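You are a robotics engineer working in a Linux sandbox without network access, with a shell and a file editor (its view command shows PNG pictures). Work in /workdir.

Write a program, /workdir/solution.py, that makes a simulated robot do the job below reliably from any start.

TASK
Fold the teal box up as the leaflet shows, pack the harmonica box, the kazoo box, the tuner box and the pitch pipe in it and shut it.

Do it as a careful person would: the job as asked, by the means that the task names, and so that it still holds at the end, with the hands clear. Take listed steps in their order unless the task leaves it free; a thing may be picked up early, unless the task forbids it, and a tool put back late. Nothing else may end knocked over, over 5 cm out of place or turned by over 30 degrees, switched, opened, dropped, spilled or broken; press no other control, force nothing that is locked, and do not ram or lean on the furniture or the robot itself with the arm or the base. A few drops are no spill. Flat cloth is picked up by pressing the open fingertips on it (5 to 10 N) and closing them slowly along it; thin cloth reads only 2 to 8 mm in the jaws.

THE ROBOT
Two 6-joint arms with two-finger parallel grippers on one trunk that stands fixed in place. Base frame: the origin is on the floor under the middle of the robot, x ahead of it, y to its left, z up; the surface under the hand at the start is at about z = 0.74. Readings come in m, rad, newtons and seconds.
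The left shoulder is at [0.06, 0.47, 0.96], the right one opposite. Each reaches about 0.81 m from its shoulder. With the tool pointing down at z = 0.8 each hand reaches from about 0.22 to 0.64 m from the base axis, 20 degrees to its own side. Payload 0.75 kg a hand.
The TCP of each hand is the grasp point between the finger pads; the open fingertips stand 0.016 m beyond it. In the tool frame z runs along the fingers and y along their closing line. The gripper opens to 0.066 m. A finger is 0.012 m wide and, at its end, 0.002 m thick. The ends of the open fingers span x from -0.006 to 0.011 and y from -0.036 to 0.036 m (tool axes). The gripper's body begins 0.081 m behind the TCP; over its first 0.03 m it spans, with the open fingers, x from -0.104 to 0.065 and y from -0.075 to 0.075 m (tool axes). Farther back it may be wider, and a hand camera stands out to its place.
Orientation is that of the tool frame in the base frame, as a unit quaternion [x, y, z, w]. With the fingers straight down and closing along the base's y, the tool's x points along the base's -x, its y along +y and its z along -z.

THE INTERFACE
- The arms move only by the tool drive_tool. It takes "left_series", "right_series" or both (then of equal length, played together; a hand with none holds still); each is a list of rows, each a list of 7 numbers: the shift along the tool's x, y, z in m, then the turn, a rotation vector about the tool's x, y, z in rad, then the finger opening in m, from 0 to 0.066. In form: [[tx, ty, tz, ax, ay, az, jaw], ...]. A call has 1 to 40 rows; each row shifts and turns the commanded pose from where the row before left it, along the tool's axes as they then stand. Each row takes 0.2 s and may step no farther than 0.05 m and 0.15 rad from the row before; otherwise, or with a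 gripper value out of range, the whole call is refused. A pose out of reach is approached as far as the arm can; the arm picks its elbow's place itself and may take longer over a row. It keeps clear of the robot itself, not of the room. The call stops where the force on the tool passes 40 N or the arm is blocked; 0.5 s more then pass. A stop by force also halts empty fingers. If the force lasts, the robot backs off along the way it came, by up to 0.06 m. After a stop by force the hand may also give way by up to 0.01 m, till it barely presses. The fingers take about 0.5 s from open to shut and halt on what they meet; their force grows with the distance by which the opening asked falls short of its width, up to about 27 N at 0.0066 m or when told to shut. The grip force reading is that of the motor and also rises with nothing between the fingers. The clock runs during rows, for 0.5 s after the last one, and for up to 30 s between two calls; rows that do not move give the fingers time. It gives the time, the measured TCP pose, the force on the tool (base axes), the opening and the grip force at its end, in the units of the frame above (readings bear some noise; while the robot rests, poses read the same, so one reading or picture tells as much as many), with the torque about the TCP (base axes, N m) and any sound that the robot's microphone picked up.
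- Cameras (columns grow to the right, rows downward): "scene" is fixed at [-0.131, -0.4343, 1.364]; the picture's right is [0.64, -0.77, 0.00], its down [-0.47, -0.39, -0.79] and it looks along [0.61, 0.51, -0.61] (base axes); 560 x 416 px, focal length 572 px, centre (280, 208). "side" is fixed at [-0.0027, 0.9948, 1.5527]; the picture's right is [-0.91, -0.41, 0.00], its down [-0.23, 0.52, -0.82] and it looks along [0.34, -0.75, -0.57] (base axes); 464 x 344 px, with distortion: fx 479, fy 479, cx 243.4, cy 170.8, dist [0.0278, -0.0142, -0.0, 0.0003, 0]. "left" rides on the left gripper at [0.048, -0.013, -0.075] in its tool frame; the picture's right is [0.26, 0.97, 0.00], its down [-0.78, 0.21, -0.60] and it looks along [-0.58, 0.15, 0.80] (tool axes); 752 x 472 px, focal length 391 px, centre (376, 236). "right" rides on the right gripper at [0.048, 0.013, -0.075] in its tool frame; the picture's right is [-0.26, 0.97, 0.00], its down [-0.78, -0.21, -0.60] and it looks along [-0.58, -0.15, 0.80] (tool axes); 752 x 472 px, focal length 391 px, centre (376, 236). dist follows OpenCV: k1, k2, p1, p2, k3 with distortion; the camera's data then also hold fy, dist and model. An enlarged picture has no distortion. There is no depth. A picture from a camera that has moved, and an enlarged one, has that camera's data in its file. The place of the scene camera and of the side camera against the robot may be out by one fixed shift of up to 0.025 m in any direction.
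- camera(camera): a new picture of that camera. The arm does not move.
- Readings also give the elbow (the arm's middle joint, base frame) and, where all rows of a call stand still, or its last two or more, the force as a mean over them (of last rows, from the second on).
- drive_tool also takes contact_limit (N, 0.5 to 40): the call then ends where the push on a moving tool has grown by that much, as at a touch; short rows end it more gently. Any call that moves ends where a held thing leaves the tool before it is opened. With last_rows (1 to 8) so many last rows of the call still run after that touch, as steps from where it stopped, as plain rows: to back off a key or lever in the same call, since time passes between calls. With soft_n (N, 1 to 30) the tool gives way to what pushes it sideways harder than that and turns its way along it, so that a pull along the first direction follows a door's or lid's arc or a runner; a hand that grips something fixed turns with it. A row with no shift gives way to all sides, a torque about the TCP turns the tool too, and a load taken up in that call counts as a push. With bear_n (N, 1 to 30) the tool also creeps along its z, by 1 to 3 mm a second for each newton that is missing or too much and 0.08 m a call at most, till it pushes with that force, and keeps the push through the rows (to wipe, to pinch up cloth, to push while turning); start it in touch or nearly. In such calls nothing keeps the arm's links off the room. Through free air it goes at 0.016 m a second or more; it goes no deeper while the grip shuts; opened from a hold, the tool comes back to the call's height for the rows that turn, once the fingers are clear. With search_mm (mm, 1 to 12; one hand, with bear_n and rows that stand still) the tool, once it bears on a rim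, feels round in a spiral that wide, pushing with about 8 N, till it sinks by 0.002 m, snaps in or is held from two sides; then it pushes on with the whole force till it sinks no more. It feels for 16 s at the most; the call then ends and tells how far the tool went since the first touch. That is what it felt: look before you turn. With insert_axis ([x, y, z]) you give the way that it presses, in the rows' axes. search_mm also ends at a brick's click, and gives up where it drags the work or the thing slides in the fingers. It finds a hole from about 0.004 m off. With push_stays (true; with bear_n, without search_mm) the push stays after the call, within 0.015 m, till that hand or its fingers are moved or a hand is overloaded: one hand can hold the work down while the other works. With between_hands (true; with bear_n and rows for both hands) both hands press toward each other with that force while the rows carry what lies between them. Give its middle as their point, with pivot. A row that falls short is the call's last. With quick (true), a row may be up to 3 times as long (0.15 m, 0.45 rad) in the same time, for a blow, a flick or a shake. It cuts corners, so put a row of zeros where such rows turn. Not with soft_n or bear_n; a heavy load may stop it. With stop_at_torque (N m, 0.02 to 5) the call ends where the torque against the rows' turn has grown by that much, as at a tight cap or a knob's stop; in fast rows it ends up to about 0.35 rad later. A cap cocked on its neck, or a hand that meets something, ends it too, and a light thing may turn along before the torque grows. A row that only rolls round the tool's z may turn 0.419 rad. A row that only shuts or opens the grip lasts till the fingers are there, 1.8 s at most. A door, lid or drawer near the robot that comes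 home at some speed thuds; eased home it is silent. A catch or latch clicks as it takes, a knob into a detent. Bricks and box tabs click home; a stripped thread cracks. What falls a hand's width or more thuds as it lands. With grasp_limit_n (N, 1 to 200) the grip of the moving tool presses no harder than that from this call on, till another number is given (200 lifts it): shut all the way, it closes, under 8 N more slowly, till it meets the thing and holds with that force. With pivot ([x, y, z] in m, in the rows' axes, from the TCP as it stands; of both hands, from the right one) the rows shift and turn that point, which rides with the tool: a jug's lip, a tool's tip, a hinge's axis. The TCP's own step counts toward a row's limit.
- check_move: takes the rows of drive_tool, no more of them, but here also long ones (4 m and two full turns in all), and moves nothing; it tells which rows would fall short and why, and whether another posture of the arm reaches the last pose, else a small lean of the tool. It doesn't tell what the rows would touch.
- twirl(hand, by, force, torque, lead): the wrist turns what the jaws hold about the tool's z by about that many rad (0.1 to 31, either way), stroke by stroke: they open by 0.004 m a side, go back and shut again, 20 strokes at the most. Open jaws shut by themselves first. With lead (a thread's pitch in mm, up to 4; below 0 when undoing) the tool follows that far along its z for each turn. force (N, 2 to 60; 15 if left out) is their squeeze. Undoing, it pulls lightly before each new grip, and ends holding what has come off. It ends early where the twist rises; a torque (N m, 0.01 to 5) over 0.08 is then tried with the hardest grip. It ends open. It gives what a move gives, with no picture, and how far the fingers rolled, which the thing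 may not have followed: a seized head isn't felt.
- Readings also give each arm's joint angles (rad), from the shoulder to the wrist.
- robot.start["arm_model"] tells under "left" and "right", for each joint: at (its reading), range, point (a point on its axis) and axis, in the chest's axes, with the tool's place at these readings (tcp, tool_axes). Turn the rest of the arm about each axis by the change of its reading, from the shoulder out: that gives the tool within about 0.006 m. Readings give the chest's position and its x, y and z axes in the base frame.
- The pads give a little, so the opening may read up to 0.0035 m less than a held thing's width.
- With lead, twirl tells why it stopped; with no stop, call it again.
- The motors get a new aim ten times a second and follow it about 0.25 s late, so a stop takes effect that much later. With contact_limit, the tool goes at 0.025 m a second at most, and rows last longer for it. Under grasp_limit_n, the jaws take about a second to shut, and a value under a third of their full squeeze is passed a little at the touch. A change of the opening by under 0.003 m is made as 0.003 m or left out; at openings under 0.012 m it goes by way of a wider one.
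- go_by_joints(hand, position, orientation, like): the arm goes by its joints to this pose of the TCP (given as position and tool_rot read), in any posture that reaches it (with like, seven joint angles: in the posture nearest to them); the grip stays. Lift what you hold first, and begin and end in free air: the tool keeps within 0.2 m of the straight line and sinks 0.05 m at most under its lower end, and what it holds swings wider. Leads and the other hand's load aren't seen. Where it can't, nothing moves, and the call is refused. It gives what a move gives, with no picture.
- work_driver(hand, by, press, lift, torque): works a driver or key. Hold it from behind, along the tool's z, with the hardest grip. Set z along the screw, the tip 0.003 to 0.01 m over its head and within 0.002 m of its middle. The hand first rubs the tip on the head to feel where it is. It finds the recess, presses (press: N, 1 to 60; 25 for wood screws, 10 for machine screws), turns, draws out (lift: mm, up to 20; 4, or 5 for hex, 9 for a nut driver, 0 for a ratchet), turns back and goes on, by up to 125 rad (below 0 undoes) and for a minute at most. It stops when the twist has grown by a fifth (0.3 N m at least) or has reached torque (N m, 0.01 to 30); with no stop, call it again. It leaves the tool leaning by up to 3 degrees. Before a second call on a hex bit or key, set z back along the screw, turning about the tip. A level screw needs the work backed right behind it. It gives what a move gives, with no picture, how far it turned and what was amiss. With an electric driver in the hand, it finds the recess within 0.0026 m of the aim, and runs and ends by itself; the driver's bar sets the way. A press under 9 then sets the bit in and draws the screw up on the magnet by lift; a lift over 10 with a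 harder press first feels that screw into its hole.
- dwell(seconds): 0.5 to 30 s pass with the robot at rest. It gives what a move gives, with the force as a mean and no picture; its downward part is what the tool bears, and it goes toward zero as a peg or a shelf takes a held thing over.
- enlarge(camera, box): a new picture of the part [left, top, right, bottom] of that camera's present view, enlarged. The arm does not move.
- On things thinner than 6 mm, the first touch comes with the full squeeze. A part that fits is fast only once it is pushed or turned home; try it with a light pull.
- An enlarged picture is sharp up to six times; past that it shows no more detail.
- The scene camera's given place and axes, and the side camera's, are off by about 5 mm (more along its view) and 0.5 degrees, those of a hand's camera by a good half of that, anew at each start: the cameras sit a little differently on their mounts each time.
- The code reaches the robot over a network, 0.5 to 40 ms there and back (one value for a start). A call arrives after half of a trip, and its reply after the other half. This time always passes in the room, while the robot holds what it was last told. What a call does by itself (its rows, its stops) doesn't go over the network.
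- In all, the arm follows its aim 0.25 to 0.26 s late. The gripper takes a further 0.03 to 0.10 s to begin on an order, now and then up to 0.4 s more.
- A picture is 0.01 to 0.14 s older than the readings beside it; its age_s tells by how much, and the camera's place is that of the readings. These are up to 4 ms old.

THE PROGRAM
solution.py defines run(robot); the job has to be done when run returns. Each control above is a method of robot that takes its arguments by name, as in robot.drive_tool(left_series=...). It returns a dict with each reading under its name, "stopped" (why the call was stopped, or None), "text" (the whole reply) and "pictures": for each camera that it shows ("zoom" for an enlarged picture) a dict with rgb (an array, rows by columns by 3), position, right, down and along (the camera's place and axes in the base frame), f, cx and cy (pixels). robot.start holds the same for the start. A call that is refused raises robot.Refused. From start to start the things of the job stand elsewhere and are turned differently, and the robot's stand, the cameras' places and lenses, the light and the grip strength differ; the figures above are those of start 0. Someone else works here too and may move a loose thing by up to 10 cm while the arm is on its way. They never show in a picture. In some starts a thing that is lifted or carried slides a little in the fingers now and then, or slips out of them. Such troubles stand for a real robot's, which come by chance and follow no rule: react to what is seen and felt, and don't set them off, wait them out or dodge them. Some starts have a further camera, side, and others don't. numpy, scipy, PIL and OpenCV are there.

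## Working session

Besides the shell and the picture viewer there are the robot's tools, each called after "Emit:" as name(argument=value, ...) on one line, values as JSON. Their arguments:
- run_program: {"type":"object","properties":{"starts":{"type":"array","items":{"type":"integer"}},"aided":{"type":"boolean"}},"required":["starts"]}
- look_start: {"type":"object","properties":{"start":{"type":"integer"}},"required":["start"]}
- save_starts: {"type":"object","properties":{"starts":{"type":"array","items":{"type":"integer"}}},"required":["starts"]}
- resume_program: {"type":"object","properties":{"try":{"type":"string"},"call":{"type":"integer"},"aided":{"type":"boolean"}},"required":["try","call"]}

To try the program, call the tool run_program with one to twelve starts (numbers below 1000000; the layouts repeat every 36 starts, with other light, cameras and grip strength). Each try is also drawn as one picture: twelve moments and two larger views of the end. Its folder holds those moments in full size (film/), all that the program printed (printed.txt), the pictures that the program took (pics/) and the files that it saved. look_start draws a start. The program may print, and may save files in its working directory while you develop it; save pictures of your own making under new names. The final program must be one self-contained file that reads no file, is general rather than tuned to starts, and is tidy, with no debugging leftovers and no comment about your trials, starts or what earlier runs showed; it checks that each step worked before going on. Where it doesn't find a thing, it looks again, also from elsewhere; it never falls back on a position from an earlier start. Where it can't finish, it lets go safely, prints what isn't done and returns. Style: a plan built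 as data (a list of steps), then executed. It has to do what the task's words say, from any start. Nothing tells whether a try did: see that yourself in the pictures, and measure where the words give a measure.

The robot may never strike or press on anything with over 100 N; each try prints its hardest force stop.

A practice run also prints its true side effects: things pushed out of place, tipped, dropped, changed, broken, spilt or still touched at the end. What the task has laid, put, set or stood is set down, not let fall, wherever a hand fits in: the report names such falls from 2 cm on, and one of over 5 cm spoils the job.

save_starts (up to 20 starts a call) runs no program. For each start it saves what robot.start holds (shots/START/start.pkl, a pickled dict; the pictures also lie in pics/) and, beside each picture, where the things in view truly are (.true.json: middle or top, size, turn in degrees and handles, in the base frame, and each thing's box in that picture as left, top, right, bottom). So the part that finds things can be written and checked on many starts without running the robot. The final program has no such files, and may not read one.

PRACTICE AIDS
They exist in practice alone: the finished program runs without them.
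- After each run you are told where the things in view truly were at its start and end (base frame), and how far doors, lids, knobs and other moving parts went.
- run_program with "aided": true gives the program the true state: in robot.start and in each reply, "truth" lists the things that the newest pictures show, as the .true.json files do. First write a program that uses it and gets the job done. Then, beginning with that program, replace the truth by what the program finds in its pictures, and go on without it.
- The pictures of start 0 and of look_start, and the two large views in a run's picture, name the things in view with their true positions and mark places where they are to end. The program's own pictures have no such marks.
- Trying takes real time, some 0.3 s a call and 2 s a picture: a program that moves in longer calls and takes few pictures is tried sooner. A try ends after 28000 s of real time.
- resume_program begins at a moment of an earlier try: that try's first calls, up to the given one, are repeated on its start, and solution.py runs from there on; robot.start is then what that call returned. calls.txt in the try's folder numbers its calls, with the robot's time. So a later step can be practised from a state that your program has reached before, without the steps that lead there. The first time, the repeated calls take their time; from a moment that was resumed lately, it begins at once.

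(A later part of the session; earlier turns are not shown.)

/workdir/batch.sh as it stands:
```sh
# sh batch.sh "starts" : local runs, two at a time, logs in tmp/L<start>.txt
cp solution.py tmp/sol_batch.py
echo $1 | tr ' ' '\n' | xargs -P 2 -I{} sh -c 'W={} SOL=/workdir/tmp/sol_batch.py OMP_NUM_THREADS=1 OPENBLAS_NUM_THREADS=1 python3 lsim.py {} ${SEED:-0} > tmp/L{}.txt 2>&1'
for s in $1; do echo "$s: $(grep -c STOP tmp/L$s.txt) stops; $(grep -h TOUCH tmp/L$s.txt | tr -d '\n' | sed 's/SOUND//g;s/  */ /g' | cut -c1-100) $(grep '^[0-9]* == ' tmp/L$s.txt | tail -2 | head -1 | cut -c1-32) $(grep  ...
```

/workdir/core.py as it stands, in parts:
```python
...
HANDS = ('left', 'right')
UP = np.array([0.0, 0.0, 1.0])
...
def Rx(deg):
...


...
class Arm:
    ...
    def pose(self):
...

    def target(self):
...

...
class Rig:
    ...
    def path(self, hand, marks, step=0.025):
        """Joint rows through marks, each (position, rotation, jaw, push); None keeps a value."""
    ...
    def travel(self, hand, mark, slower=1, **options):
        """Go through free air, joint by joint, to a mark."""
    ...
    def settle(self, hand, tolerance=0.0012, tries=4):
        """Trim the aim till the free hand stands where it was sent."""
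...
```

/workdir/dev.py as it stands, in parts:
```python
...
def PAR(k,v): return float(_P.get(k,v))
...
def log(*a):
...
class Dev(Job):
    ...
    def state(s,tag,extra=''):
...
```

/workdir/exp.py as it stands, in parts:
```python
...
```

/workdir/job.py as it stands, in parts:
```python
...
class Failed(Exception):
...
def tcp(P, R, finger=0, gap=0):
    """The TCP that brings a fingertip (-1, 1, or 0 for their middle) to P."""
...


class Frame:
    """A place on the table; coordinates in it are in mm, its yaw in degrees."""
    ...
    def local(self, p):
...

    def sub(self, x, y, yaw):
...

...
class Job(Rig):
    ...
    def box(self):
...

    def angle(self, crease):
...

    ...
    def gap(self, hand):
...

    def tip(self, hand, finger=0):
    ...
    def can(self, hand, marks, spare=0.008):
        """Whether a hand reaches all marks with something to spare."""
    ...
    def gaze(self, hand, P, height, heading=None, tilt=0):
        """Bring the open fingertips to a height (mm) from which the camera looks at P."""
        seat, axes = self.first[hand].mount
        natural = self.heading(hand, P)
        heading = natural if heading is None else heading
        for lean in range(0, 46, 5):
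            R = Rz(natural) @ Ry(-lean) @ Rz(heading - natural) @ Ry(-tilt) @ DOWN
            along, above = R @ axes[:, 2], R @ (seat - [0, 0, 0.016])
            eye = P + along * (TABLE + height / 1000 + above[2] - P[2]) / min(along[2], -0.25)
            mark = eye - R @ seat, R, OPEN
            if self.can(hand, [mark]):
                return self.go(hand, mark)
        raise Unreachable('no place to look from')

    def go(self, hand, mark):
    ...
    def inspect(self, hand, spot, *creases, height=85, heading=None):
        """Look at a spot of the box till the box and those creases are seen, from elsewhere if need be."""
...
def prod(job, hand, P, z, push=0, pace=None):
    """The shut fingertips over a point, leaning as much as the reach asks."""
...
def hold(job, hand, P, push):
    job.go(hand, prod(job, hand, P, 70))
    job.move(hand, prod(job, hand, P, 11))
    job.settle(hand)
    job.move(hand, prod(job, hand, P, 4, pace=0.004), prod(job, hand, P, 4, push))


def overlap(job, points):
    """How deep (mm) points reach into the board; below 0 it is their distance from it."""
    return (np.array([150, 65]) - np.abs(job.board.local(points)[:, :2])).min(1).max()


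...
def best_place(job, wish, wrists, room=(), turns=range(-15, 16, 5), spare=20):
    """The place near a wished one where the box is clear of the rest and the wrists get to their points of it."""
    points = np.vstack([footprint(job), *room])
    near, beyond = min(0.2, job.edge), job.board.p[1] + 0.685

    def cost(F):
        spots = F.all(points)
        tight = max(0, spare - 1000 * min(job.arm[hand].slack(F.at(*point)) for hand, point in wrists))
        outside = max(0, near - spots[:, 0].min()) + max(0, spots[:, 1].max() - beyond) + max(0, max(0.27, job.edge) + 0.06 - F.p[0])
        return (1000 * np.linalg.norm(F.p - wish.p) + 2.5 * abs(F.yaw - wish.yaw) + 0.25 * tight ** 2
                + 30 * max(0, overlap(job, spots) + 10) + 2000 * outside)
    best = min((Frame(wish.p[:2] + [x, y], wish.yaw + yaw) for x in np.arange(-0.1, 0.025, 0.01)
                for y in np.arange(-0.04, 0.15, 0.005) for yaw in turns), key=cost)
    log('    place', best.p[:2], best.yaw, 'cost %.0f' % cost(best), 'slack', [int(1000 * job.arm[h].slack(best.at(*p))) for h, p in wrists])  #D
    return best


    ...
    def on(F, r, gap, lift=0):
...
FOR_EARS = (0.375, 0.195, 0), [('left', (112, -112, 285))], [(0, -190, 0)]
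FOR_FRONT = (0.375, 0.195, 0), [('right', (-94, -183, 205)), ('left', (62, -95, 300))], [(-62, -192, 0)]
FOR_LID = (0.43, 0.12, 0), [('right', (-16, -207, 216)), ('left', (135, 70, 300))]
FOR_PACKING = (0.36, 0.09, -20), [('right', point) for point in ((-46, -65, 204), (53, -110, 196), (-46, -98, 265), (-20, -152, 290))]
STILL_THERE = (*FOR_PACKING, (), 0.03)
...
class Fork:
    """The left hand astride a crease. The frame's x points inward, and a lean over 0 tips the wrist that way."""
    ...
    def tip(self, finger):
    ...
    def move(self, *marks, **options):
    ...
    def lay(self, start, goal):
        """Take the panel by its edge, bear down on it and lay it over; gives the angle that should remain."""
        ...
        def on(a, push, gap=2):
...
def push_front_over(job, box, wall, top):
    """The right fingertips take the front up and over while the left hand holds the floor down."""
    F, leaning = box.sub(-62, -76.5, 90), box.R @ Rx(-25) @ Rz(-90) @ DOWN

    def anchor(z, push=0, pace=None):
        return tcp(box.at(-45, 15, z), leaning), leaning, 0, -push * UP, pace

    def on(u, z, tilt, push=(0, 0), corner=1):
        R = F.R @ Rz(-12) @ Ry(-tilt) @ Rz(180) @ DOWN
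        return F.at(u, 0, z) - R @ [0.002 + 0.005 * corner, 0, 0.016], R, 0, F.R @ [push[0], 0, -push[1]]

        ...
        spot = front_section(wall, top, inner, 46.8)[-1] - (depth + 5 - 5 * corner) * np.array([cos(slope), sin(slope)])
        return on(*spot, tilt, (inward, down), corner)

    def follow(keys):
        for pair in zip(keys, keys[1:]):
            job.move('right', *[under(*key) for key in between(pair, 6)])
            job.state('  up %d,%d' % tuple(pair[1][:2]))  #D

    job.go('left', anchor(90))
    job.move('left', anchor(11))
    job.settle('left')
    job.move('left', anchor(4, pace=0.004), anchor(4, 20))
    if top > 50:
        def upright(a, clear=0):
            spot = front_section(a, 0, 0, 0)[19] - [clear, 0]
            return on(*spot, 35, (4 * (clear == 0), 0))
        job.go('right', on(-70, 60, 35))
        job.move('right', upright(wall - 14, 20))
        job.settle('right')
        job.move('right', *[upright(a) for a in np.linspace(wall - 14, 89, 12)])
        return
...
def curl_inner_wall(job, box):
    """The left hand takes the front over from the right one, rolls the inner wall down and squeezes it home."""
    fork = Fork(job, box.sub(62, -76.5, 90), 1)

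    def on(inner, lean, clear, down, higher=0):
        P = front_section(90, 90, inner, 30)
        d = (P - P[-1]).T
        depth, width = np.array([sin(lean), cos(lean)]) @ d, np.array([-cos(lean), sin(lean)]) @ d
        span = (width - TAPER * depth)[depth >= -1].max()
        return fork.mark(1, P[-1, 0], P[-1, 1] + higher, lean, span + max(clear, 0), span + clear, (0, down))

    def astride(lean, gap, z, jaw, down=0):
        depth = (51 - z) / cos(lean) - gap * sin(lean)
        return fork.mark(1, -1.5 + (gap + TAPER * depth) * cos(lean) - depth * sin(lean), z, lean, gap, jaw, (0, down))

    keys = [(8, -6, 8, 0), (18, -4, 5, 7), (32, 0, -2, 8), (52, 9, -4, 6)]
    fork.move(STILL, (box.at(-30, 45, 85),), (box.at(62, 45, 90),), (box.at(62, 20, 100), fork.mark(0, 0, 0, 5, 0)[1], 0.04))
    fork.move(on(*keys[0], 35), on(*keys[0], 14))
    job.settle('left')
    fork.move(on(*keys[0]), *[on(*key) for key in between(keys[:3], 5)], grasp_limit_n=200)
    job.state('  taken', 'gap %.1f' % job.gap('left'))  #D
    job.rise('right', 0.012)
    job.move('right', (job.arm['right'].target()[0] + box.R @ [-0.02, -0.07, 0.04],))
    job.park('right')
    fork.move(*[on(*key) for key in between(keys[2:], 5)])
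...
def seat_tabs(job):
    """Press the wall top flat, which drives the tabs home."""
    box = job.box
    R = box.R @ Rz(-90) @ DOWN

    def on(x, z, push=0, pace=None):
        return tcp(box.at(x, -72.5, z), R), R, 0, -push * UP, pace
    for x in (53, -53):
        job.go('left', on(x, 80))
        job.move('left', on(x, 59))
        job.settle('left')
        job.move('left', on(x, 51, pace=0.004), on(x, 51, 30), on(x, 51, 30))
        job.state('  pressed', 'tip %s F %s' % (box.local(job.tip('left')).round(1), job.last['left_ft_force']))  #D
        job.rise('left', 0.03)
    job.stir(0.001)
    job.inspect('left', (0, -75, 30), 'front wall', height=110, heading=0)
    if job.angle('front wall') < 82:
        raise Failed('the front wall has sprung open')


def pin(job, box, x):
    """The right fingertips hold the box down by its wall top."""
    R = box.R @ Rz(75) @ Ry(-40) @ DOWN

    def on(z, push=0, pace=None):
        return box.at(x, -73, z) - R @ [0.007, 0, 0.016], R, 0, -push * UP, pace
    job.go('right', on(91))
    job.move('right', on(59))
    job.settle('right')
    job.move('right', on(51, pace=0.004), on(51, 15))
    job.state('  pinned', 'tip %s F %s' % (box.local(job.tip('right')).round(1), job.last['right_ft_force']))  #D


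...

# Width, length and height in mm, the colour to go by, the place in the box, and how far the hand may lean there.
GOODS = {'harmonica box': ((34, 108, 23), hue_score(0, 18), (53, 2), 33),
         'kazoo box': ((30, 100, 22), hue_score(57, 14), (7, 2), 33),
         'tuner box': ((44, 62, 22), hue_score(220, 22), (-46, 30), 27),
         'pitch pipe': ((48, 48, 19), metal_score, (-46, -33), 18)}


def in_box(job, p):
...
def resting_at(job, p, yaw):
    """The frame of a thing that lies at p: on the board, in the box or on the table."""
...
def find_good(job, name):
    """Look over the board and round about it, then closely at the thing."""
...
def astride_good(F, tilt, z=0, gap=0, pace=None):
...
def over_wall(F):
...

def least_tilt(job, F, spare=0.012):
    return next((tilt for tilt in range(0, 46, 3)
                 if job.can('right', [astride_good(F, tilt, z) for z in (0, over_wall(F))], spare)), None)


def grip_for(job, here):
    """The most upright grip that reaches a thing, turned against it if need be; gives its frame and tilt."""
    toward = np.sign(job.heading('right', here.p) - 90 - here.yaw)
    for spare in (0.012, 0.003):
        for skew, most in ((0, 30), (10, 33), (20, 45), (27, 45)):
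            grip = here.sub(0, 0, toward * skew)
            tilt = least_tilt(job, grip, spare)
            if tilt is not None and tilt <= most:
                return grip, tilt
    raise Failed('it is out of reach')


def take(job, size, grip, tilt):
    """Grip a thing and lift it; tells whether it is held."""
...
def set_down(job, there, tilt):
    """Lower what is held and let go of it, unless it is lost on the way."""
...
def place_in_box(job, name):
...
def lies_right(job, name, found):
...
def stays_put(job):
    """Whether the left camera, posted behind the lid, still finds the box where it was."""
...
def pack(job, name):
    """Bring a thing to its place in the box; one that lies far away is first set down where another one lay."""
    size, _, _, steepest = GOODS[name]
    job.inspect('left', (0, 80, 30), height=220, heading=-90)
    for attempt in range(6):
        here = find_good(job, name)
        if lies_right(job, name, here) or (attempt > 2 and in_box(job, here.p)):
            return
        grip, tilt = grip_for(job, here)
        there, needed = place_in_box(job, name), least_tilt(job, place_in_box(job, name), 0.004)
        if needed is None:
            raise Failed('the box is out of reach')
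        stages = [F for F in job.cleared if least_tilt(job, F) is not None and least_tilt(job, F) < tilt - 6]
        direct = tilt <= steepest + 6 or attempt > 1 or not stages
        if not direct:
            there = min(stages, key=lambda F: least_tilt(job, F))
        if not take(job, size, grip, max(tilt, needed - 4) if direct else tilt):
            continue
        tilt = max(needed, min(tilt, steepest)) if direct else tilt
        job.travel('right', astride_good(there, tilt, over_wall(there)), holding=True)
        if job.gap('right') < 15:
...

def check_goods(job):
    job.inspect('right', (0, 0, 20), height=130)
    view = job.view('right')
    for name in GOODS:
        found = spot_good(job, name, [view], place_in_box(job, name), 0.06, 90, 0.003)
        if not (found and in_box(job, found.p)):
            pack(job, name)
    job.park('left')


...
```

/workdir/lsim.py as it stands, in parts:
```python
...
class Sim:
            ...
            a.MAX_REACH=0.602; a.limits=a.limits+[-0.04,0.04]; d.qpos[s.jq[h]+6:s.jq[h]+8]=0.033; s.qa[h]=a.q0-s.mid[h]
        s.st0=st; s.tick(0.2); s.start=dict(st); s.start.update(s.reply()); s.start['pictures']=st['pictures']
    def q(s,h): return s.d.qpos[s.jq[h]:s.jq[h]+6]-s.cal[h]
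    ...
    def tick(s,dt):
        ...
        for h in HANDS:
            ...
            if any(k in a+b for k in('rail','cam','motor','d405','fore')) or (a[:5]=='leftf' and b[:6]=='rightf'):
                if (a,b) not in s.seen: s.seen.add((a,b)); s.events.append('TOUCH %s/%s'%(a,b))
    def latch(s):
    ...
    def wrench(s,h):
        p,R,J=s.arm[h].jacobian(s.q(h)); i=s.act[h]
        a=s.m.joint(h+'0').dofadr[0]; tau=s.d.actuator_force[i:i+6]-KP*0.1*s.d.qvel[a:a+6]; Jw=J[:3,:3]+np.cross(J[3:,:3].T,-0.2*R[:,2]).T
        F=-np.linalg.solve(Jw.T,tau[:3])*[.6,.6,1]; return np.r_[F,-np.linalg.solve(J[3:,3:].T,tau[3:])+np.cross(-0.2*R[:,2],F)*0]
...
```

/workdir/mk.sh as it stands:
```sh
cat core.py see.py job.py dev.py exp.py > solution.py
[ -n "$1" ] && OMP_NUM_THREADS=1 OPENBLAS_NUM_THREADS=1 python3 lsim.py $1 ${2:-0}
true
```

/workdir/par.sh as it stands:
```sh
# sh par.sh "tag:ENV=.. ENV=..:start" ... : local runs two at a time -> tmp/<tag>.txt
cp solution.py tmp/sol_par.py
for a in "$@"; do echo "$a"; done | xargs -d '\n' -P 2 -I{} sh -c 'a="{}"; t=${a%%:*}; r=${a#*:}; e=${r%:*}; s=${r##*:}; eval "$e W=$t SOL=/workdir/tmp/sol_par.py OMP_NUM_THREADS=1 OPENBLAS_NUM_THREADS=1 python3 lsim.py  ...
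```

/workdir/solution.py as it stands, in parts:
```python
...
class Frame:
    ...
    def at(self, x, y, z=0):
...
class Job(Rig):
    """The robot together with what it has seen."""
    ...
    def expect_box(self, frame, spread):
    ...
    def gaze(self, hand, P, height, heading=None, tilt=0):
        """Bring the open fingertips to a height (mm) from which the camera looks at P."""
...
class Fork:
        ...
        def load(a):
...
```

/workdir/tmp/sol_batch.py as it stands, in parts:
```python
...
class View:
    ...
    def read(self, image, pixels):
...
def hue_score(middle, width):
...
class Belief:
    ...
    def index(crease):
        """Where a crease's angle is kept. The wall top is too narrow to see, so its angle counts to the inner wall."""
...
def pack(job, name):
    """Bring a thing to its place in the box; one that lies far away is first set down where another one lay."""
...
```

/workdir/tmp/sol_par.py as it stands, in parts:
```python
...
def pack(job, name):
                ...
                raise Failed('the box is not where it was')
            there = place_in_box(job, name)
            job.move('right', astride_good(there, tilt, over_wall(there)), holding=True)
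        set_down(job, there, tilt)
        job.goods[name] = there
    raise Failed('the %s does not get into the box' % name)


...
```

```bash
cd /workdir && for s in 12 8 5 16; do echo "-- $s"; grep -B2 -A1 "TOUCH" tmp/L$s.txt | cut -c1-170 | sed 's/LS=.*RF=9[0-9]//' | head -12; done
```

```text
-- 12
874 == 17 pack the harmonica box box 298,117,-19  LB=89 RB=89 WT=83 IW=97 FL=52 LW=90 RW=90 
    place [0.3   0.115] -20 cost 164 slack [22, 57, 59, 110]
   SOUND TOUCH leftf1/rightd405
879 look69 l 214/214 |  sd0.7
-- 8
869 == 17 pack the harmonica box box 358,92,-19  LB=88 RB=89 WT=83 IW=96 FL=51 LW=90 RW=90 
    place [0.36 0.09] -20 cost 0 slack [24, 48, 61, 109]
   SOUND TOUCH leftf1/rightd405
874 look68 l 195/195 |  sd0.7
-- 5
   STOP force 15 row 1/39  [ 0.99  0.95  0.59  0.07  1.3  -0.25]
   STOP force 43 row 14/15 leftd405/rightmotor=27.3,12.4 leftf-1/rightrail=24.2,15.8 [ 0.86  0.42  1.32 -0.07  1.43  0
   SOUND TOUCH leftd405/rightmotor TOUCH leftf-1/rightrail
   STOP force 26 row 3/16 leftf1/rightd405=4.8,3.4 leftf-1/rightrail=15.7,2.0 [ 0.85  0.42  1.31 -0.07  1.45  0.21]
   SOUND TOUCH leftf1/rightd405
934 TROUBLE inspect:795 | gaze:783 | go:788 Failed('the left arm was stopped on its way')
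--
   STOP force 12 row 1/39  [ 0.98  0.95  0.59  0.06  1.33 -0.24]
   STOP force 41 row 14/15 leftd405/rightmotor=34.4,22.8 leftf-1/rightrail=24.0,16.4 [ 0.88  0.42  1.32 -0.05  1.4   0
   SOUND TOUCH leftd405/rightd405
   STOP force 24 row 2/16 leftd405/rightmotor=6.5,4.5 leftf-1/rightrail=10.1,5.6 [ 0.88  0.42  1.31 -0.05  1.44  0.28]
-- 16
   STOP force 12 row 1/39  [ 0.98  0.95  0.6   0.07  1.3  -0.24]
   STOP force 41 row 14/15 leftd405/rightmotor=29.9,18.9 leftf-1/rightrail=23.5,16.4 [ 0.87  0.39  1.35 -0.04  1.4   0
   SOUND TOUCH leftd405/rightd405 TOUCH leftd405/rightmotor TOUCH leftf-1/rightrail
   STOP force 27 row 3/16 leftd405/rightmotor=8.1,4.2 leftf-1/rightrail=13.7,5.2 [ 0.87  0.39  1.35 -0.04  1.44  0.25]
--
   STOP force 13 row 1/39  [ 1.14  0.97  0.61  0.02  1.23 -0.07]
   STOP force 41 row 11/15 leftrail/rightd405=32.3,22.6 leftf-1/rightd405=44.0,30.8 [ 0.66  0.21  1.55 -0.1   1.41  0.
   SOUND TOUCH leftrail/rightd405 TOUCH leftf-1/rightd405
   STOP force 21 row 3/32 leftrail/rightd405=8.4,4.4 leftf-1/rightd405=10.8,7.6 [ 0.65  0.21  1.54 -0.11  1.43  0.13]
```

```bash
cd /workdir && sed -i "s/tau=s.d.actuator_force\[i:i+6\]-KP\*0.1\*s.d.qvel\[a:a+6\];/tau=s.d.actuator_force[i:i+6]-KP*0.1*s.d.qvel[a:a+6]-0.7*KP*0.002*s.d.qacc[a:a+6];/" lsim.py && sed -i "s/s.events.append('TOUCH %s\/%s'%(a,b))/s.events.append('TOUCH %s\/%s t%.0f %s'%(a,b,d.time,[s.arm[h].fk(s.q(h))[0].round(2).tolist() for h in HANDS]))/" lsim.py && BOX="(0.358,0.092,-19)" PAR="first=16 last=17" python3 lsim.py 8 | cut -c1-170 | sed 's/LS=.*RF=9[0-9]//' | tail -14
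```

```text
   STOP force 43 row 1/5  [ 0.99  1.07  0.63  0.08  1.16 -0.28]
   STOP force 13 row 1/20  [ 0.99  1.07  0.64  0.08  1.15 -0.28]
104 TROUBLE pack:1636 | find_good:1551 | gaze:783 | go:788 Failed('the right arm was stopped on its way')
   STOP force 44 row 2/5  [ 0.99  1.08  0.64  0.08  1.15 -0.28]
   STOP force 41 row 1/24  [ 0.98  1.08  0.65  0.08  1.15 -0.27]
   STOP force 12 row 1/39  [ 0.98  1.09  0.65  0.07  1.15 -0.27]
   SOUND TOUCH leftd405/rightfore t119 [[0.32, 0.05, 0.94], [0.41, 0.06, 0.8]] TOUCH leftf1/rightmotor t119 [[0.32, 0.05, 0.94], 
120 look9 l 88/88 |  sd2.8
    place [0.36 0.09] -20 cost 0 slack [24, 48, 61, 109]
129 look10 l 189/189 |  sd2.3
131 == END box 358,95,-18  LB=87 RB=87 WT=81 IW=84 FL=52 LW=91 RW=91 
left [0. 0. 0. 0. 0. 0. 0. 0. 0. 0. 0. 0.]
right [0. 0. 0. 0. 0. 0. 0. 0. 0. 0. 0. 0.]
sim 131s real 19s
```

```bash
cd /workdir && sed -i "s/-0.7\*KP\*0.002\*s.d.qacc\[a:a+6\];/;/" lsim.py && python3 - <<'E'
s=open('job.py').read()
s=s.replace("            if self.can(hand, [mark]):\n                return self.go(hand, mark)","            if self.can(hand, [mark], 0.02):\n                return self.go(hand, mark)")
s=s.replace('''        there, needed = place_in_box(job, name), least_tilt(job, place_in_box(job, name), 0.004)
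        if needed is None:
            raise Failed('the box is out of reach')
''','''        there = place_in_box(job, name)
        needed = min(least_tilt(job, there, 0.018), max(steepest, least_tilt(job, there, 0.004)))
        if needed > steepest + 9:
            raise Failed('the box is out of reach')
''')
s=s.replace('''def least_tilt(job, F, spare=0.012):
    return next((tilt for tilt in range(0, 46, 3)
                 if job.can('right', [astride_good(F, tilt, z) for z in (0, over_wall(F))], spare)), None)
''','''def least_tilt(job, F, spare=0.018):
    return next((tilt for tilt in range(0, 46, 3)
                 if job.can('right', [astride_good(F, tilt, z) for z in (0, over_wall(F))], spare)), 90)
''')
s=s.replace("for spare in (0.012, 0.003):","for spare in (0.018, 0.01, 0.003):").replace("            if tilt is not None and tilt <= most:","            if tilt <= most:")
s=s.replace("if least_tilt(job, F) is not None and least_tilt(job, F) < tilt - 6]","if least_tilt(job, F) < tilt - 6]")
open('job.py','w').write(s)
E
sh mk.sh; BOX="(0.358,0.092,-19)" PAR="first=16 last=17" python3 lsim.py 8 | cut -c1-170 | sed 's/LS=.*RF=9[0-9]//' | tail -14
```

```text
29   pinned IW=86 tip [  9.6 -69.6  55.2] F [-0.53328651 -1.79082736 33.68857994]
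37   lifted tilt1 BW=58 LID=9 FL=46 gap 1.9
42   lowered box 358,94,-18 BW=23 LID=-1 FL=52 
51   upright BW=90 LB=90 RB=90 LID=9 
67 look3 r 165/165 BW=41 LB=87 RB=87 LID=-1 | BW=41~1.2 sd3.2
67 == 17 pack the harmonica box box 358,94,-18  LB=87 RB=87 WT=81 IW=84 FL=52 LW=91 RW=91 
    place [0.36 0.09] -20 cost 0 slack [24, 48, 61, 109]
72 look4 l 193/193 |  sd2.8
87   gripped tilt 20 gap 33.1 grip 22
91 look8 l 192/192 |  sd2.9
100 == END box 359,94,-18  LB=87 RB=87 WT=81 IW=84 FL=52 LW=91 RW=91 
left [0. 0. 0. 0. 0. 0. 0. 0. 0. 0. 0. 0.]
right [0. 0. 0. 0. 0. 0. 0. 0. 0. 0. 0. 0.]
sim 100s real 10s
```

```bash
cd /workdir && CFG="var=0.05 IW=1.1" timeout 570 sh batch.sh "8 5 16 12"; grep -h TOUCH tmp/L8.txt tmp/L5.txt tmp/L16.txt tmp/L12.txt | cut -c1-200 | head
```

```text
8: 2 stops;  1007 == 22 shut the lid box 356, 
5: 4 stops;  989 == 22 shut the lid box 361,9 
16: 3 stops;  1077 == 22 shut the lid box 358, 
12: 2 stops;  985 == 22 shut the lid box 299,1 
```

```bash
cd /workdir && python3 - <<'E'
s=open('job.py').read()
s=s.replace(" + max(0, max(0.27, job.edge) + 0.06 - F.p[0])\n","\n")
s=s.replace('''    best = min((Frame(wish.p[:2] + [x, y], wish.yaw + yaw) for x in np.arange(-0.1, 0.025, 0.01)
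                for y in np.arange(-0.04, 0.15, 0.005) for yaw in turns), key=cost)
''','''    best = min((Frame(wish.p[:2] + [x, y], wish.yaw + yaw) for x in np.arange(-0.1, 0.025, 0.01)
                if wish.p[0] + x > max(0.325, job.edge + 0.055) or x > 0.015
                for y in np.arange(-0.04, 0.15, 0.005) for yaw in turns), key=cost)
''')
s=s.replace("    job.inspect('left', (0, 80, 30), height=220, heading=-90)\n","    job.inspect('left', (0, 80, 30), height=220, heading=-90)\n    log('    watch', job.box.local(job.tip('left')), job.box.local(job.tip('right')))  #D\n")
open('job.py','w').write(s)
E
sh mk.sh; CFG="var=0.05 IW=1.1" timeout 570 sh batch.sh "12 17 3 13"; grep -h "watch\|place\|TROUBLE\|cannot" tmp/L12.txt | cut -c1-150 | uniq | head -20;  grep -h "TROUBLE\|cannot\|STOP" tmp/L3.txt tmp/L17.txt tmp/L13.txt| cut -c1-150 | head -20
```

```text
12: 2 stops;  TOUCH rightcam/wall top t942 [[0.25, 0.25, 0.98], [0.29, 0.17, 0.77]] 979 == 22 shut the lid box 332,1 
17: 2 stops;  TOUCH leftd405/rightd405 t855 [[0.28, 0.22, 0.98], [0.27, 0.08, 0.91]] TOUCH rightcam/wall top t928 964 == 22 shut the lid box 332,1 
3: 5 stops;  1017 == 22 shut the lid box 354, 
13: 4 stops;  994 == 22 shut the lid box 341,1 
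    place [0.373 0.245] 0 cost 54 slack [80]
    place [0.355 0.24 ] 0 cost 49 slack [60]
    place [0.375 0.24 ] 0 cost 45 slack [18, 91]
    place [0.43  0.145] 0 cost 25 slack [51, 24]
    place [0.33  0.145] -5 cost 291 slack [-5, -2, 29, 68]
    place [0.33  0.145] -5 cost 292 slack [-5, -2, 29, 68]
    watch [-93.869 107.117 218.436] [-83.534  16.189 129.249]
    place [0.33  0.145] -5 cost 291 slack [-5, -2, 29, 68]
    watch [-92.686 109.016 219.799] [-28.251 -13.154 104.772]
    place [0.33  0.145] -5 cost 291 slack [-5, -2, 29, 68]
    watch [-90.922 106.059 220.122] [-67.821 -15.639 106.057]
    place [0.33  0.145] -5 cost 291 slack [-5, -2, 29, 68]
    watch [-91.806 104.693 220.219] [-114.505   12.659  106.494]
    place [0.33  0.145] -5 cost 291 slack [-5, -2, 29, 68]
   STOP force 41 row 7/10 LS/leftf-1=19.6,4.2 [ 0.66  1.    1.13 -0.02  1.8  -1.59]
   STOP force 41 row 4/9 LS/leftf-1=18.6,4.8 [ 0.66  1.    1.13 -0.02  1.79 -1.59]
   STOP force 40 row 6/6 base/leftf1=14.2,1.5 base/leftf-1=13.8,1.5 [ 0.57  0.43  2.23  1.03  0.43 -1.93]
   STOP force 40 row 7/8 WT/leftf1=15.6,0.6 WT/leftf-1=15.5,0.6 [ 0.77  0.73  1.32 -0.    1.1  -0.81]
   STOP force 40 row 7/8 WT/leftf1=16.1,0.4 WT/leftf-1=15.6,0.4 [ 0.94  0.52  1.7   0.    0.92 -0.64]
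   STOP force 40 row 7/8 WT/leftf1=15.8,0.5 WT/leftf-1=15.7,0.5 [ 0.89  0.4   1.93 -0.    0.82 -0.66]
   STOP force 40 row 12/15 LID/leftf-1=34.3,7.6 RW/leftf1=3.6,2.5 [ 0.4   0.48  2.16 -1.69  0.24  0.5 ]
   STOP force 40 row 7/10 LS/leftf-1=21.4,5.7 [ 0.29  1.    1.12  0.5   1.63 -0.93]
   STOP force 42 row 4/9 LS/leftf-1=21.1,8.0 [ 0.29  1.    1.12  0.49  1.63 -0.93]
   STOP force 41 row 7/8 WT/leftf1=16.0,0.2 WT/leftf-1=15.9,0.2 [ 0.76  0.72  1.32 -0.    1.1  -0.8 ]
   STOP force 40 row 7/8 WT/leftf1=15.8,0.1 WT/leftf-1=15.6,0.1 [ 0.93  0.53  1.7  -0.    0.92 -0.63]
```

```bash
cd /workdir && cat > tmp/dbg.py <<'E'
import pickle,numpy as np,runpy,os
os.chdir('/workdir/tmp')
M=runpy.run_path('/workdir/solution.py'); globals().update(M)
class R: start=pickle.load(open('/workdir/shots/12/start.pkl','rb'))
job=Job(R()); print(job.first['left'].mount[0].round(3), job.first['left'].mount[1].round(2)); print(job.arm['left'].limits.round(2))
job.expect_box(Frame((0.33,0.145),-5),0.001)
job.go=lambda h,m:print(job.box.local(m[0]).round(),m[1].round(2))
job.gaze('left',job.box.at(0,80,30),220,-95)
E
python3 tmp/dbg.py
```

```text
[ 0.049 -0.013 -0.075] [[ 0.26 -0.78 -0.58]
 [ 0.97  0.21  0.15]
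 [-0.   -0.6   0.8 ]]
[[-3.05  3.05]
 [-1.82  1.22]
 [ 0.03  3.11]
 [-3.05  3.05]
 [-1.83  2.2 ]
 [-3.05  3.05]]
[-41. 233. 236.] [[ 0.09  1.    0.  ]
 [ 1.   -0.09  0.  ]
 [ 0.    0.   -1.  ]]
```

```bash
cd /workdir && grep -n "def pack" -A6 job.py; grep -B3 -A1 "watch" tmp/L12.txt | cut -c1-140 | head -12; BOX="(0.33,0.145,-5)" PAR="first=17 last=17" python3 lsim.py 12 | grep "watch"
```

```text
1024:def pack(job, name):
1025-    """Bring a thing to its place in the box; one that lies far away is first set down where another one lay."""
1026-    size, _, _, steepest = GOODS[name]
1027-    job.inspect('left', (0, 80, 30), height=220, heading=-90)
1028-    log('    watch', job.box.local(job.tip('left')), job.box.local(job.tip('right')))  #D
1029-    for attempt in range(6):
1030-        here = find_good(job, name)
862 == 17 pack the harmonica box box 328,146,-5 LS=89 RS=89 FW=89 BW=41 LF=90 RF=90 LB=89 RB=89 WT=83 IW=96 FL=51 LW=90 RW=90 
    place [0.33  0.145] -5 cost 292 slack [-5, -2, 29, 68]
866 look68 l 205/205 |  sd0.7
    watch [-93.869 107.117 218.436] [-83.534  16.189 129.249]
881   gripped tilt 32 gap 33.1 grip 22
--
893 == 18 pack the kazoo box box 332,144,-3 LS=89 RS=89 FW=89 BW=41 LF=90 RF=90 LB=89 RB=89 WT=81 IW=98 FL=51 LW=90 RW=90 
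    place [0.33  0.145] -5 cost 291 slack [-5, -2, 29, 68]
894 look74 l 212/212 |  sd0.7
    watch [-92.686 109.016 219.799] [-28.251 -13.154 104.772]
907   gripped tilt 29 gap 29.1 grip 22
--
    watch [-93.982 105.827 219.416] [  15.257 -425.503  193.769]
```

```bash
cd /workdir && grep -n "def gaze" -A38 job.py | head -60; cat >> tmp/dbg.py <<'E'
job.look=lambda *a:True
job.inspect('left',(0,80,30),height=220,heading=-90)
E
python3 tmp/dbg.py | tail -3
```

```text
164:    def gaze(self, hand, P, height, heading=None, tilt=0):
165-        """Bring the open fingertips to a height (mm) from which the camera looks at P."""
166-        seat, axes = self.first[hand].mount
167-        natural = self.heading(hand, P)
168-        heading = natural if heading is None else heading
169-        for lean in range(0, 46, 5):
170-            R = Rz(natural) @ Ry(-lean) @ Rz(heading - natural) @ Ry(-tilt) @ DOWN
171-            along, above = R @ axes[:, 2], R @ (seat - [0, 0, 0.016])
172-            eye = P + along * (TABLE + height / 1000 + above[2] - P[2]) / min(along[2], -0.25)
173-            mark = eye - R @ seat, R, OPEN
174-            if self.can(hand, [mark], 0.02):
175-                return self.go(hand, mark)
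176-        raise Unreachable('no place to look from')
177-
178-    def go(self, hand, mark):
179-        if self.travel(hand, mark) and self.travel(hand, mark, 4, contact_limit=20):
180-            raise Failed('the %s arm was stopped on its way' % hand)
181-
182-    def inspect(self, hand, spot, *creases, height=85, heading=None):
183-        """Look at a spot of the box till the box and those creases are seen, from elsewhere if need be."""
184-        for more, aside in ((0, 0), (60, 35), (130, -35), (60, 0)):
185-            P = self.box.at(*spot)
186-            try:
187-                self.gaze(hand, P, height + more, aside + (self.heading(hand, P) if heading is None else self.box.yaw + heading))
188-            except Unreachable as trouble:
189-                log('    cannot look', repr(trouble)[:200])  #D
190-                continue
191-            if self.look(hand, *creases):
192-                return
193-            if more > 100:
194-                self.spot_box([self.view(hand)] + self.fixed_views(), 0.15, 40)
195-        raise Failed('cannot make out the ' + (' and '.join(creases) or 'box'))
196-
197-    def rise(self, hand, by=0.07):
198-        arm = self.arm[hand]
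199-        if arm.lost:
200-            arm.goal = arm.q.copy()
201-        p, R = arm.target()
202-        wrist = p + by * UP - 0.2 * R[:, 2]
[-41. 233. 236.] [[ 0.09  1.    0.  ]
 [ 1.   -0.09  0.  ]
 [ 0.    0.   -1.  ]]
```

```bash
cd /workdir && sed "s/^                return self.go(hand, mark)/                log('GAZE',hand,lean,self.box.local(mark[0]),heading,self.box.local(P)); return self.go(hand, mark)/" solution.py > tmp/s2.py;  SOL=/workdir/tmp/s2.py BOX="(0.33,0.145,-5)" PAR="first=17 last=17" python3 lsim.py 12 | grep "watch\|GAZE" | head -8; grep -n "heading" dev.py exp.py
```

```text
GAZE right 10 [  33.171 -146.355  205.939] 47.838 [ 144.088 -162.169    0.   ]
GAZE right 0 [  89.081 -239.272  205.939] 36.528 [ 163.68  -300.792    0.   ]
GAZE left 0 [-92.715 104.3   236.   ] -95.044 [-0. 80. 30.]
    watch [-93.982 105.827 219.416] [  15.257 -425.503  193.769]
GAZE right 15 [  15.214 -145.817  205.757] 49.172 [ 141.314 -142.614    0.   ]
GAZE right 0 [  94.032 -256.854  205.939] 34.599 [ 166.526 -320.84     0.   ]
GAZE right 20 [ 173.936 -164.692  120.482] 1.0 [ 148.406 -192.059   31.   ]
GAZE right 35 [-28.749 -19.441 119.377] 84.948 [53.011  1.626 26.   ]
```

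```bash
cd /workdir && cat > tmp/dbg.py <<'E'
import sys; sys.path.insert(0,'/workdir')
from lsim import *
for k in (12,8,1,0):
    s=Sim(k); st=s.st0
    for h in HANDS: print(k,h,np.round(st[h+'_position'],3),np.round(s.start[h+'_position'],3),np.round(st[h+'_tool_rot'],2),np.round(s.start[h+'_tool_rot'],2),np.round(st[h+'_joint angles'],2),np.round(st['arm_model'][h]['at'],2))
E
python3 tmp/dbg.py
```

```text
12 left [0.315 0.161 1.052] [0.38  0.143 1.091] [ 0.    1.    0.01 -0.  ] [ 0.    0.99 -0.09  0.09] [0.88 0.15 0.   1.41 0.   1.6  0.88] [ 0.88  0.15  0.    1.41 -0.    1.6   0.88]
12 right [ 0.28  -0.068  1.062] [ 0.349 -0.055  1.097] [-0.    1.   -0.01 -0.  ] [-0.    0.99  0.11  0.07] [1.07 0.38 0.   1.05 0.   1.73 1.06] [1.07 0.37 0.   1.05 0.   1.73 1.06]
8 left [0.397 0.126 0.969] [0.463 0.12  1.015] [ 0.    1.    0.01 -0.01] [ 0.    0.99 -0.09  0.1 ] [0.79 0.46 0.   1.22 0.   1.48 0.79] [0.8  0.46 0.   1.22 0.   1.48 0.79]
8 right [ 0.414 -0.262  0.996] [ 0.478 -0.252  1.042] [-0.    1.   -0.   -0.01] [-0.    0.99  0.06  0.12] [0.53 0.2  0.   1.53 0.   1.43 0.53] [ 0.53  0.2   0.    1.53 -0.    1.43  0.53]
1 left [0.284 0.05  1.043] [0.354 0.038 1.079] [ 0.    1.    0.01 -0.  ] [ 0.    0.99 -0.11  0.07] [1.08 0.44 0.   1.01 0.   1.71 1.08] [1.08 0.44 0.   1.01 0.   1.71 1.08]
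1 right [ 0.361 -0.271  1.026] [ 0.427 -0.256  1.069] [-0.  1. -0. -0.] [-0.    0.99  0.07  0.11] [0.58 0.02 0.   1.66 0.   1.48 0.58] [ 0.59  0.02  0.    1.66 -0.    1.47  0.58]
0 left [0.339 0.096 1.031] [0.406 0.087 1.071] [ 0.    1.    0.01 -0.  ] [ 0.    0.99 -0.1   0.09] [0.93 0.4  0.   1.12 0.   1.65 0.92] [0.93 0.4  0.   1.12 0.   1.65 0.92]
0 right [ 0.4   -0.28   1.018] [ 0.464 -0.27   1.062] [-0.    1.   -0.   -0.01] [-0.    0.99  0.06  0.12] [0.51 0.12 0.   1.57 0.   1.47 0.51] [0.51 0.12 0.   1.57 0.   1.47 0.51]
```

```bash
cd /workdir && sed -i "s/s.st0=st; s.tick(0.2); s.start=dict(st)/s.st0=st; s.tick(2); s.start=dict(st)/" lsim.py && python3 tmp/dbg.py | head -2 | cut -c1-90;  CFG="var=0.05 IW=1.1" timeout 570 sh batch.sh "12 17 3 13"; grep -h "watch\|place\|TROUBLE\|cannot" tmp/L12.txt | cut -c1-150 | uniq | tail -6;  grep -h "TROUBLE\|cannot" tmp/L3.txt tmp/L17.txt tmp/L13.txt| cut -c1-150 | head -20;  grep -h "place" tmp/L17.txt | tail -1
```

```text
12 left [0.315 0.161 1.052] [0.317 0.158 1.05 ] [ 0.    1.    0.01 -0.  ] [ 0.    1.    0.
12 right [ 0.28  -0.068  1.062] [ 0.281 -0.064  1.059] [-0.    1.   -0.01 -0.  ] [-0.01  1
12: 3 stops;  TOUCH leftcam/rightrail t480 [[0.44, 0.17, 0.82], [0.31, 0.18, 0.82]] TOUCH rightcam/wall top t1048 1086 == 22 shut the lid box 336, 
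17: 2 stops;  983 == 22 shut the lid box 332,1 
3: 4 stops;  448 == 9 raise the front wall an run:1830 | carry_out:1731 Failed(Failed('the inner wall is not in its slots'))
13: 4 stops;  1013 == 22 shut the lid box 342, 
987 TROUBLE pack:1665 Failed('the tuner box does not get into the box')
    place [0.33  0.145] -5 cost 291 slack [-5, -2, 29, 68]
    watch [-45.112 235.138 219.472] [  -9.954 -427.174  193.8  ]
    place [0.33  0.145] -5 cost 291 slack [-5, -2, 29, 68]
    watch [-43.452 232.778 219.83 ] [-87.439 -78.763 107.661]
    place [0.33  0.145] -5 cost 291 slack [-5, -2, 29, 68]
517 TROUBLE close_front:1288 Failed('the inner wall is not in its slots')
600 TROUBLE close_front:1288 Failed('the inner wall is not in its slots')
681 TROUBLE close_front:1288 Failed('the inner wall is not in its slots')
759 TROUBLE close_front:1288 Failed('the inner wall is not in its slots')
    place [0.33 0.14] -5 cost 238 slack [0, 1, 34, 73]
```

```bash
cd /workdir
awk '/== 8 /,/TROUBLE/' tmp/L3.txt | grep -v "touch z" | cut -c1-150; awk '/== 9 /,/== 10/' tmp/L12.txt | grep -v "touch z\|look" | cut -c1-150 | head -20; awk '/== 19 /,/== 20/' tmp/L12.txt | grep -v "touch z\|look\|place" | cut -c1-150
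```

```text
412 == 8 bend the inner wall box 375,194,0 LS=77 RS=77 LF=78 RF=78 
416 look36 l 190/190 | IW=0~0.5 sd0.8
428   fold 38 WT=23 IW=11 gap 50.3 of 58.8
433 look37 l 191/191 WT=7 IW=-0 | IW=7~0.5 sd0.7
442   fold 53 box 375,198,0 WT=41 IW=12 gap 49.7 of 56.4
448 look38 l 157/157 WT=16 IW=-0 | IW=15~0.4 sd0.7
448 == 9 raise the front wall and roll the inner wall over box 375,199,0 LS=77 RS=77 LF=78 RF=78 WT=16 
    place [0.375 0.195] 0 cost 0 slack [58, 61]
452 look39 l 100/100 | LS=77~0.2 sd0.5
456 look40 l 202/202 | FW=-0~0.3 IW=15~0.3 sd0.7
   STOP force 40 row 6/6 base/leftf1=14.4,1.6 base/leftf-1=13.8,1.6 [ 0.54  0.43  2.23  1.02  0.45 -1.96]
472   up 13,34 box 376,201,-1 FW=11 WT=37 IW=9 
474   up 42,33 FW=34 WT=40 
475   up 16,17 box 377,203,-1 FW=13 WT=18 IW=1 
479   up 41,33 box 377,208,-1 FW=33 WT=36 IW=8 
481   up 88,33 box 380,229,-5 FW=67 LF=83 RF=83 WT=30 IW=5 
482   up 88,55 box 384,247,-7 FW=54 WT=23 IW=2 
484   up 89,86 FW=44 LF=80 RF=80 
496   taken box 420,277,-27 tilt8 RS=84 FW=16 RF=97 WT=16 gap 34.7
505   curl box 435,279,-33 tilt3 RS=89 FW=8 IW=-0 gap 26.8
508   curl box 436,262,-31 RS=82 RF=82 gap -0.0
    tell [np.int64(106), np.int64(152), np.int64(131), np.int64(189)]
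517 look42 l 158/158 box 437,266,-31 RS=78 FW=14 RF=79 | FW=14~0.6 sd0.7
517 TROUBLE close_front:1288 Failed('the inner wall is not in its slots')
425 == 9 raise the front wall and roll the inner wall over box 352,248,0 LS=78 RS=77 LF=78 RF=78 WT=15 
    place [0.375 0.24 ] 0 cost 45 slack [18, 91]
460   up 13,33 FW=13 WT=37 IW=10 
461   up 42,32 FW=39 
463   up 16,16 FW=13 WT=18 IW=1 
468   up 41,32 FW=41 WT=33 IW=8 
469   up 88,32 FW=91 LF=96 RF=96 WT=27 IW=5 
471   up 88,55 LF=102 RF=102 WT=38 IW=9 
   STOP force 41 row 6/6 base/leftf1=18.2,1.1 base/leftf-1=9.1,0.5 IW/rightf1=7.3,1.5 IW/rightf-1=13.1,1.9 [1.17 1.01 
473   up 89,86 LF=108 RF=109 WT=53 
   SOUND TOUCH leftcam/rightrail t480 [[0.44, 0.17, 0.82], [0.31, 0.18, 0.82]]
484   taken LS=91 RS=91 WT=71 IW=38 gap 34.6
493   curl box 373,243,0 LF=90 RF=90 WT=95 IW=61 gap 29.4
496   curl box 373,245,0 WT=68 IW=112 gap 8.5
    tell [np.int64(116), np.int64(139), np.int64(122), np.int64(179)]
505 == 10 press the tabs home box 373,247,0 LS=89 RS=89 FW=89 LF=90 RF=90 WT=83 IW=97 
928 == 19 pack the tuner box box 336,144,-2 LS=89 RS=89 FW=89 BW=41 LF=90 RF=90 LB=89 RB=89 WT=81 IW=99 FL=52 LW=90 RW=89 
    watch [-45.407 237.258 218.327] [-28.614 -89.437 106.448]
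987 TROUBLE pack:1665 Failed('the tuner box does not get into the box')
    watch [-45.112 235.138 219.472] [  -9.954 -427.174  193.8  ]
1039   gripped box 337,149,0 tilt 30 gap 43.1 grip 22
   SOUND TOUCH rightcam/wall top t1048 [[0.3, 0.38, 0.97], [0.29, 0.17, 0.77]]
1054 == 20 pack the pitch pipe box 336,152,0 LS=89 RS=89 FW=89 BW=41 LF=90 RF=90 LB=89 RB=89 WT=81 IW=98 FL=52 LW=90 RW=89 
```

```bash
cd /workdir && python3 - <<'E'
s=open('job.py').read()
s=s.replace('''    def rise(self, hand, by=0.07):''','''    def bear(self, hand, on, z, push, above=50):
        """Set the fingertips down at about a height and press; on(z, push, pace) gives the marks."""
        self.go(hand, on(z + above))
        self.move(hand, on(z + 8))
        self.settle(hand)
        self.move(hand, on(z, 0, 0.004), on(z, 8))
        z += np.clip(1000 * (self.arm[hand].pose()[0] - self.arm[hand].target()[0])[2], -4, 6)
        for share in (1, 0.8, 0.6):
            if not self.move(hand, on(z, share * push)):
                self.state('  bears', '%s z %.1f push %.0f F %s' % (hand, z, share * push, np.round(self.last[hand + '_ft_force'])))  #D
                return
        raise Failed('the %s hand cannot press there' % hand)

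    def rise(self, hand, by=0.07):''')
s=s.replace('''    job.go(hand, prod(job, hand, P, 70))
    job.move(hand, prod(job, hand, P, 11))
    job.settle(hand)
    job.move(hand, prod(job, hand, P, 4, pace=0.004), prod(job, hand, P, 4, push))
''','''    job.bear(hand, lambda *how: prod(job, hand, P, *how), 4, push, 66)
''')
s=s.replace('''    job.go('left', anchor(90))
    job.move('left', anchor(11))
    job.settle('left')
    job.move('left', anchor(4, pace=0.004), anchor(4, 20))
''','''    job.bear('left', anchor, 4, 23, 86)
''')
s=s.replace('''    def on(x, z, push=0, pace=None):
        return tcp(box.at(x, -72.5, z), R), R, 0, -push * UP, pace
    for x in (53, -53):
        job.go('left', on(x, 80))
        job.move('left', on(x, 59))
        job.settle('left')
        job.move('left', on(x, 51, pace=0.004), on(x, 51, 30), on(x, 51, 30))
        job.state('  pressed', 'tip %s F %s' % (box.local(job.tip('left')).round(1), job.last['left_ft_force']))  #D
''','''    for x in (53, -53):
        job.bear('left', lambda z, push=0, pace=None: (tcp(box.at(x, -72.5, z), R), R, 0, -push * UP, pace), 52, 29, 30)
''')
s=s.replace('''    job.go('right', on(91))
    job.move('right', on(59))
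    job.settle('right')
    job.move('right', on(51, pace=0.004), on(51, 15))
    job.state('  pinned', 'tip %s F %s' % (box.local(job.tip('right')).round(1), job.last['right_ft_force']))  #D
''','''    job.bear('right', on, 51, 17, 40)
''')
s=s.replace("box.sub(-62, -76.5, 90), box.R @ Rx(-25)","box.sub(-66, -76.5, 90), box.R @ Rx(-25)").replace("fork = Fork(job, box.sub(62, -76.5, 90), 1)","fork = Fork(job, box.sub(66, -76.5, 90), 1)")
s=s.replace("(box.at(62, 45, 90),), (box.at(62, 20, 100),","(box.at(66, 45, 90),), (box.at(66, 20, 100),")
s=s.replace("[('right', (-94, -183, 205)), ('left', (62, -95, 300))], [(-62, -192, 0)]","[('right', (-98, -183, 205)), ('left', (66, -95, 300))], [(-66, -192, 0)]")
# goods: grip point
s=s.replace('''# Width, length and height in mm, the colour to go by, the place in the box, and how far the hand may lean there.
GOODS = {'harmonica box': ((34, 108, 23), hue_score(0, 18), (53, 2), 33),
         'kazoo box': ((30, 100, 22), hue_score(57, 14), (7, 2), 33),
         'tuner box': ((44, 62, 22), hue_score(220, 22), (-46, 30), 27),
         'pitch pipe': ((48, 48, 19), metal_score, (-46, -33), 18)}
''','''# Width, length and height (mm), the colour to go by, the place in the box, how far the hand may lean there,
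# and how far before its middle the thing is gripped.
GOODS = {'harmonica box': ((34, 108, 23), hue_score(0, 18), (53, 3), 33, 7),
         'kazoo box': ((30, 100, 22), hue_score(57, 14), (7, 3), 33, 7),
         'tuner box': ((44, 62, 22), hue_score(220, 22), (-46, 30), 33, 17),
         'pitch pipe': ((48, 48, 19), metal_score, (-46, -31), 18, 0)}
''')
old=s[s.index("def pack(job, name):"):s.index("def check_goods")]
new='''def pack(job, name):
    """Bring a thing to its place in the box; one that lies far away is first set down where another one lay."""
    size, _, _, steepest, before = GOODS[name]
    job.inspect('left', (0, 80, 30), height=220, heading=-90)
    for attempt in range(6):
        here = find_good(job, name)
        if lies_right(job, name, here) or (attempt > 2 and in_box(job, here.p)):
            return
        grip, tilt = grip_for(job, here.sub(0, -before, 0))
        there = place_in_box(job, name).sub(0, -before, 0)
        needed = min(least_tilt(job, there), max(steepest, least_tilt(job, there, 0.004)))
        if needed > steepest + 9:
            raise Failed('the box is out of reach')
        stages = [F for F in job.cleared if least_tilt(job, F) < tilt - 6]
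        direct = tilt <= steepest + 6 or attempt > 1 or not stages
        if not direct:
            there = min(stages, key=lambda F: least_tilt(job, F)).sub(0, -before, 0)
        if not take(job, size, grip, max(tilt, needed - 4) if direct else tilt):
            continue
        tilt = max(needed, min(tilt, steepest)) if direct else tilt
        job.travel('right', astride_good(there, tilt, over_wall(there)), holding=True)
        if job.gap('right') < 15:
            job.goods[name] = resting_at(job, job.tip('right'), here.yaw)
            continue
        if direct and not stays_put(job):
            job.go('right', astride_good(grip, tilt, over_wall(grip)))
            set_down(job, grip, tilt)
            raise Failed('the box is not where it was')
        set_down(job, there, tilt)
        job.goods[name] = there.sub(0, before, 0)
        if direct and not in_box(job, here.p):
            job.cleared.append(here)
    raise Failed('the %s does not get into the box' % name)


'''
s=s.replace(old,new)
s=s.replace("for point in ((-46, -65, 204), (53, -110, 196), (-46, -98, 265), (-20, -152, 290))]","for point in ((-46, -100, 196), (53, -116, 196), (-46, -96, 265), (-20, -152, 290))]")
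s=s.replace('''def overlap(job, points):
    """How deep (mm) points reach into the board; below 0 it is their distance from it."""
    return (np.array([150, 65]) - np.abs(job.board.local(points)[:, :2])).min(1).max()
''','''def overlap(job, points, longer=0):
    """How deep (mm) points reach into the board; below 0 it is their distance from it."""
    return (np.array([150 + longer, 65]) - np.abs(job.board.local(points)[:, :2])).min(1).max()
''')
s=s.replace("+ 30 * max(0, overlap(job, spots) + 10) + 2000 * outside)","+ 30 * max(0, overlap(job, spots, longer) + 10) + 2000 * outside)")
s=s.replace("    near, beyond = min(0.2, job.edge), job.board.p[1] + 0.685\n","    near, beyond = min(0.2, job.edge), job.board.p[1] + 0.685\n    longer = 22 * (job.angle('lid flap') > 20)\n")
open('job.py','w').write(s)
E
sh mk.sh; CFG="var=0.05 IW=1.1" timeout 570 sh batch.sh "12 3 17 0 7 14"; grep -h "place" tmp/L12.txt | tail -1;  grep -h "TROUBLE\|cannot" tmp/L3.txt tmp/L17.txt tmp/L12.txt| cut -c1-150 | head -20;  grep -h "bears\|STOP" tmp/L3.txt | cut -c1-130
```

```text
12: 0 stops;  TOUCH rightcam/wall top t966 [[0.34, 0.41, 0.98], [0.29, 0.19, 0.77]] 1006 == 22 shut the lid box 332, 
3: 2 stops;  1042 == 22 shut the lid box 353, 
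17: 0 stops;  977 == 22 shut the lid box 372,1 
0: 5 stops;  447 == 9 raise the front wall an run:1828 | carry_out:1729 Failed(Failed('the inner wall is not in its slots'))
7: 3 stops;  991 == 22 shut the lid box 361,9 
14: 5 stops;  436 == 9 raise the front wall an run:1828 | carry_out:1729 Failed(Failed('the inner wall is not in its slots'))
    place [0.33 0.18] -15 cost 401 slack [-10, -10, -9, 40]
75   bears left z 3.4 push 12 F [-4.  3. 22.]
   STOP force 40 row 8/10 LS/leftf-1=18.5,4.0 [ 0.66  1.01  1.11 -0.02  1.8  -1.59]
   STOP force 42 row 4/9 LS/leftf-1=19.6,5.3 [ 0.66  1.01  1.11 -0.02  1.8  -1.59]
311   bears right z 4.6 push 10 F [-2. -3. 21.]
371   bears right z 3.3 push 10 F [-3. -7. 20.]
477   bears left z 5.5 push 23 F [ 2. -2. 37.]
539   bears WT=91 IW=89 left z 52.4 push 29 F [-1. -0. 39.]
547   bears left z 52.0 push 29 F [-1.  1. 38.]
581   bears WT=85 IW=95 right z 52.1 push 17 F [-1. -1. 30.]
610   bears right z 52.0 push 17 F [-0. -0. 32.]
853   bears WT=85 IW=95 right z 52.1 push 17 F [ 1.  3. 31.]
1055   bears right z 52.2 push 17 F [ 0.  1. 32.]
```

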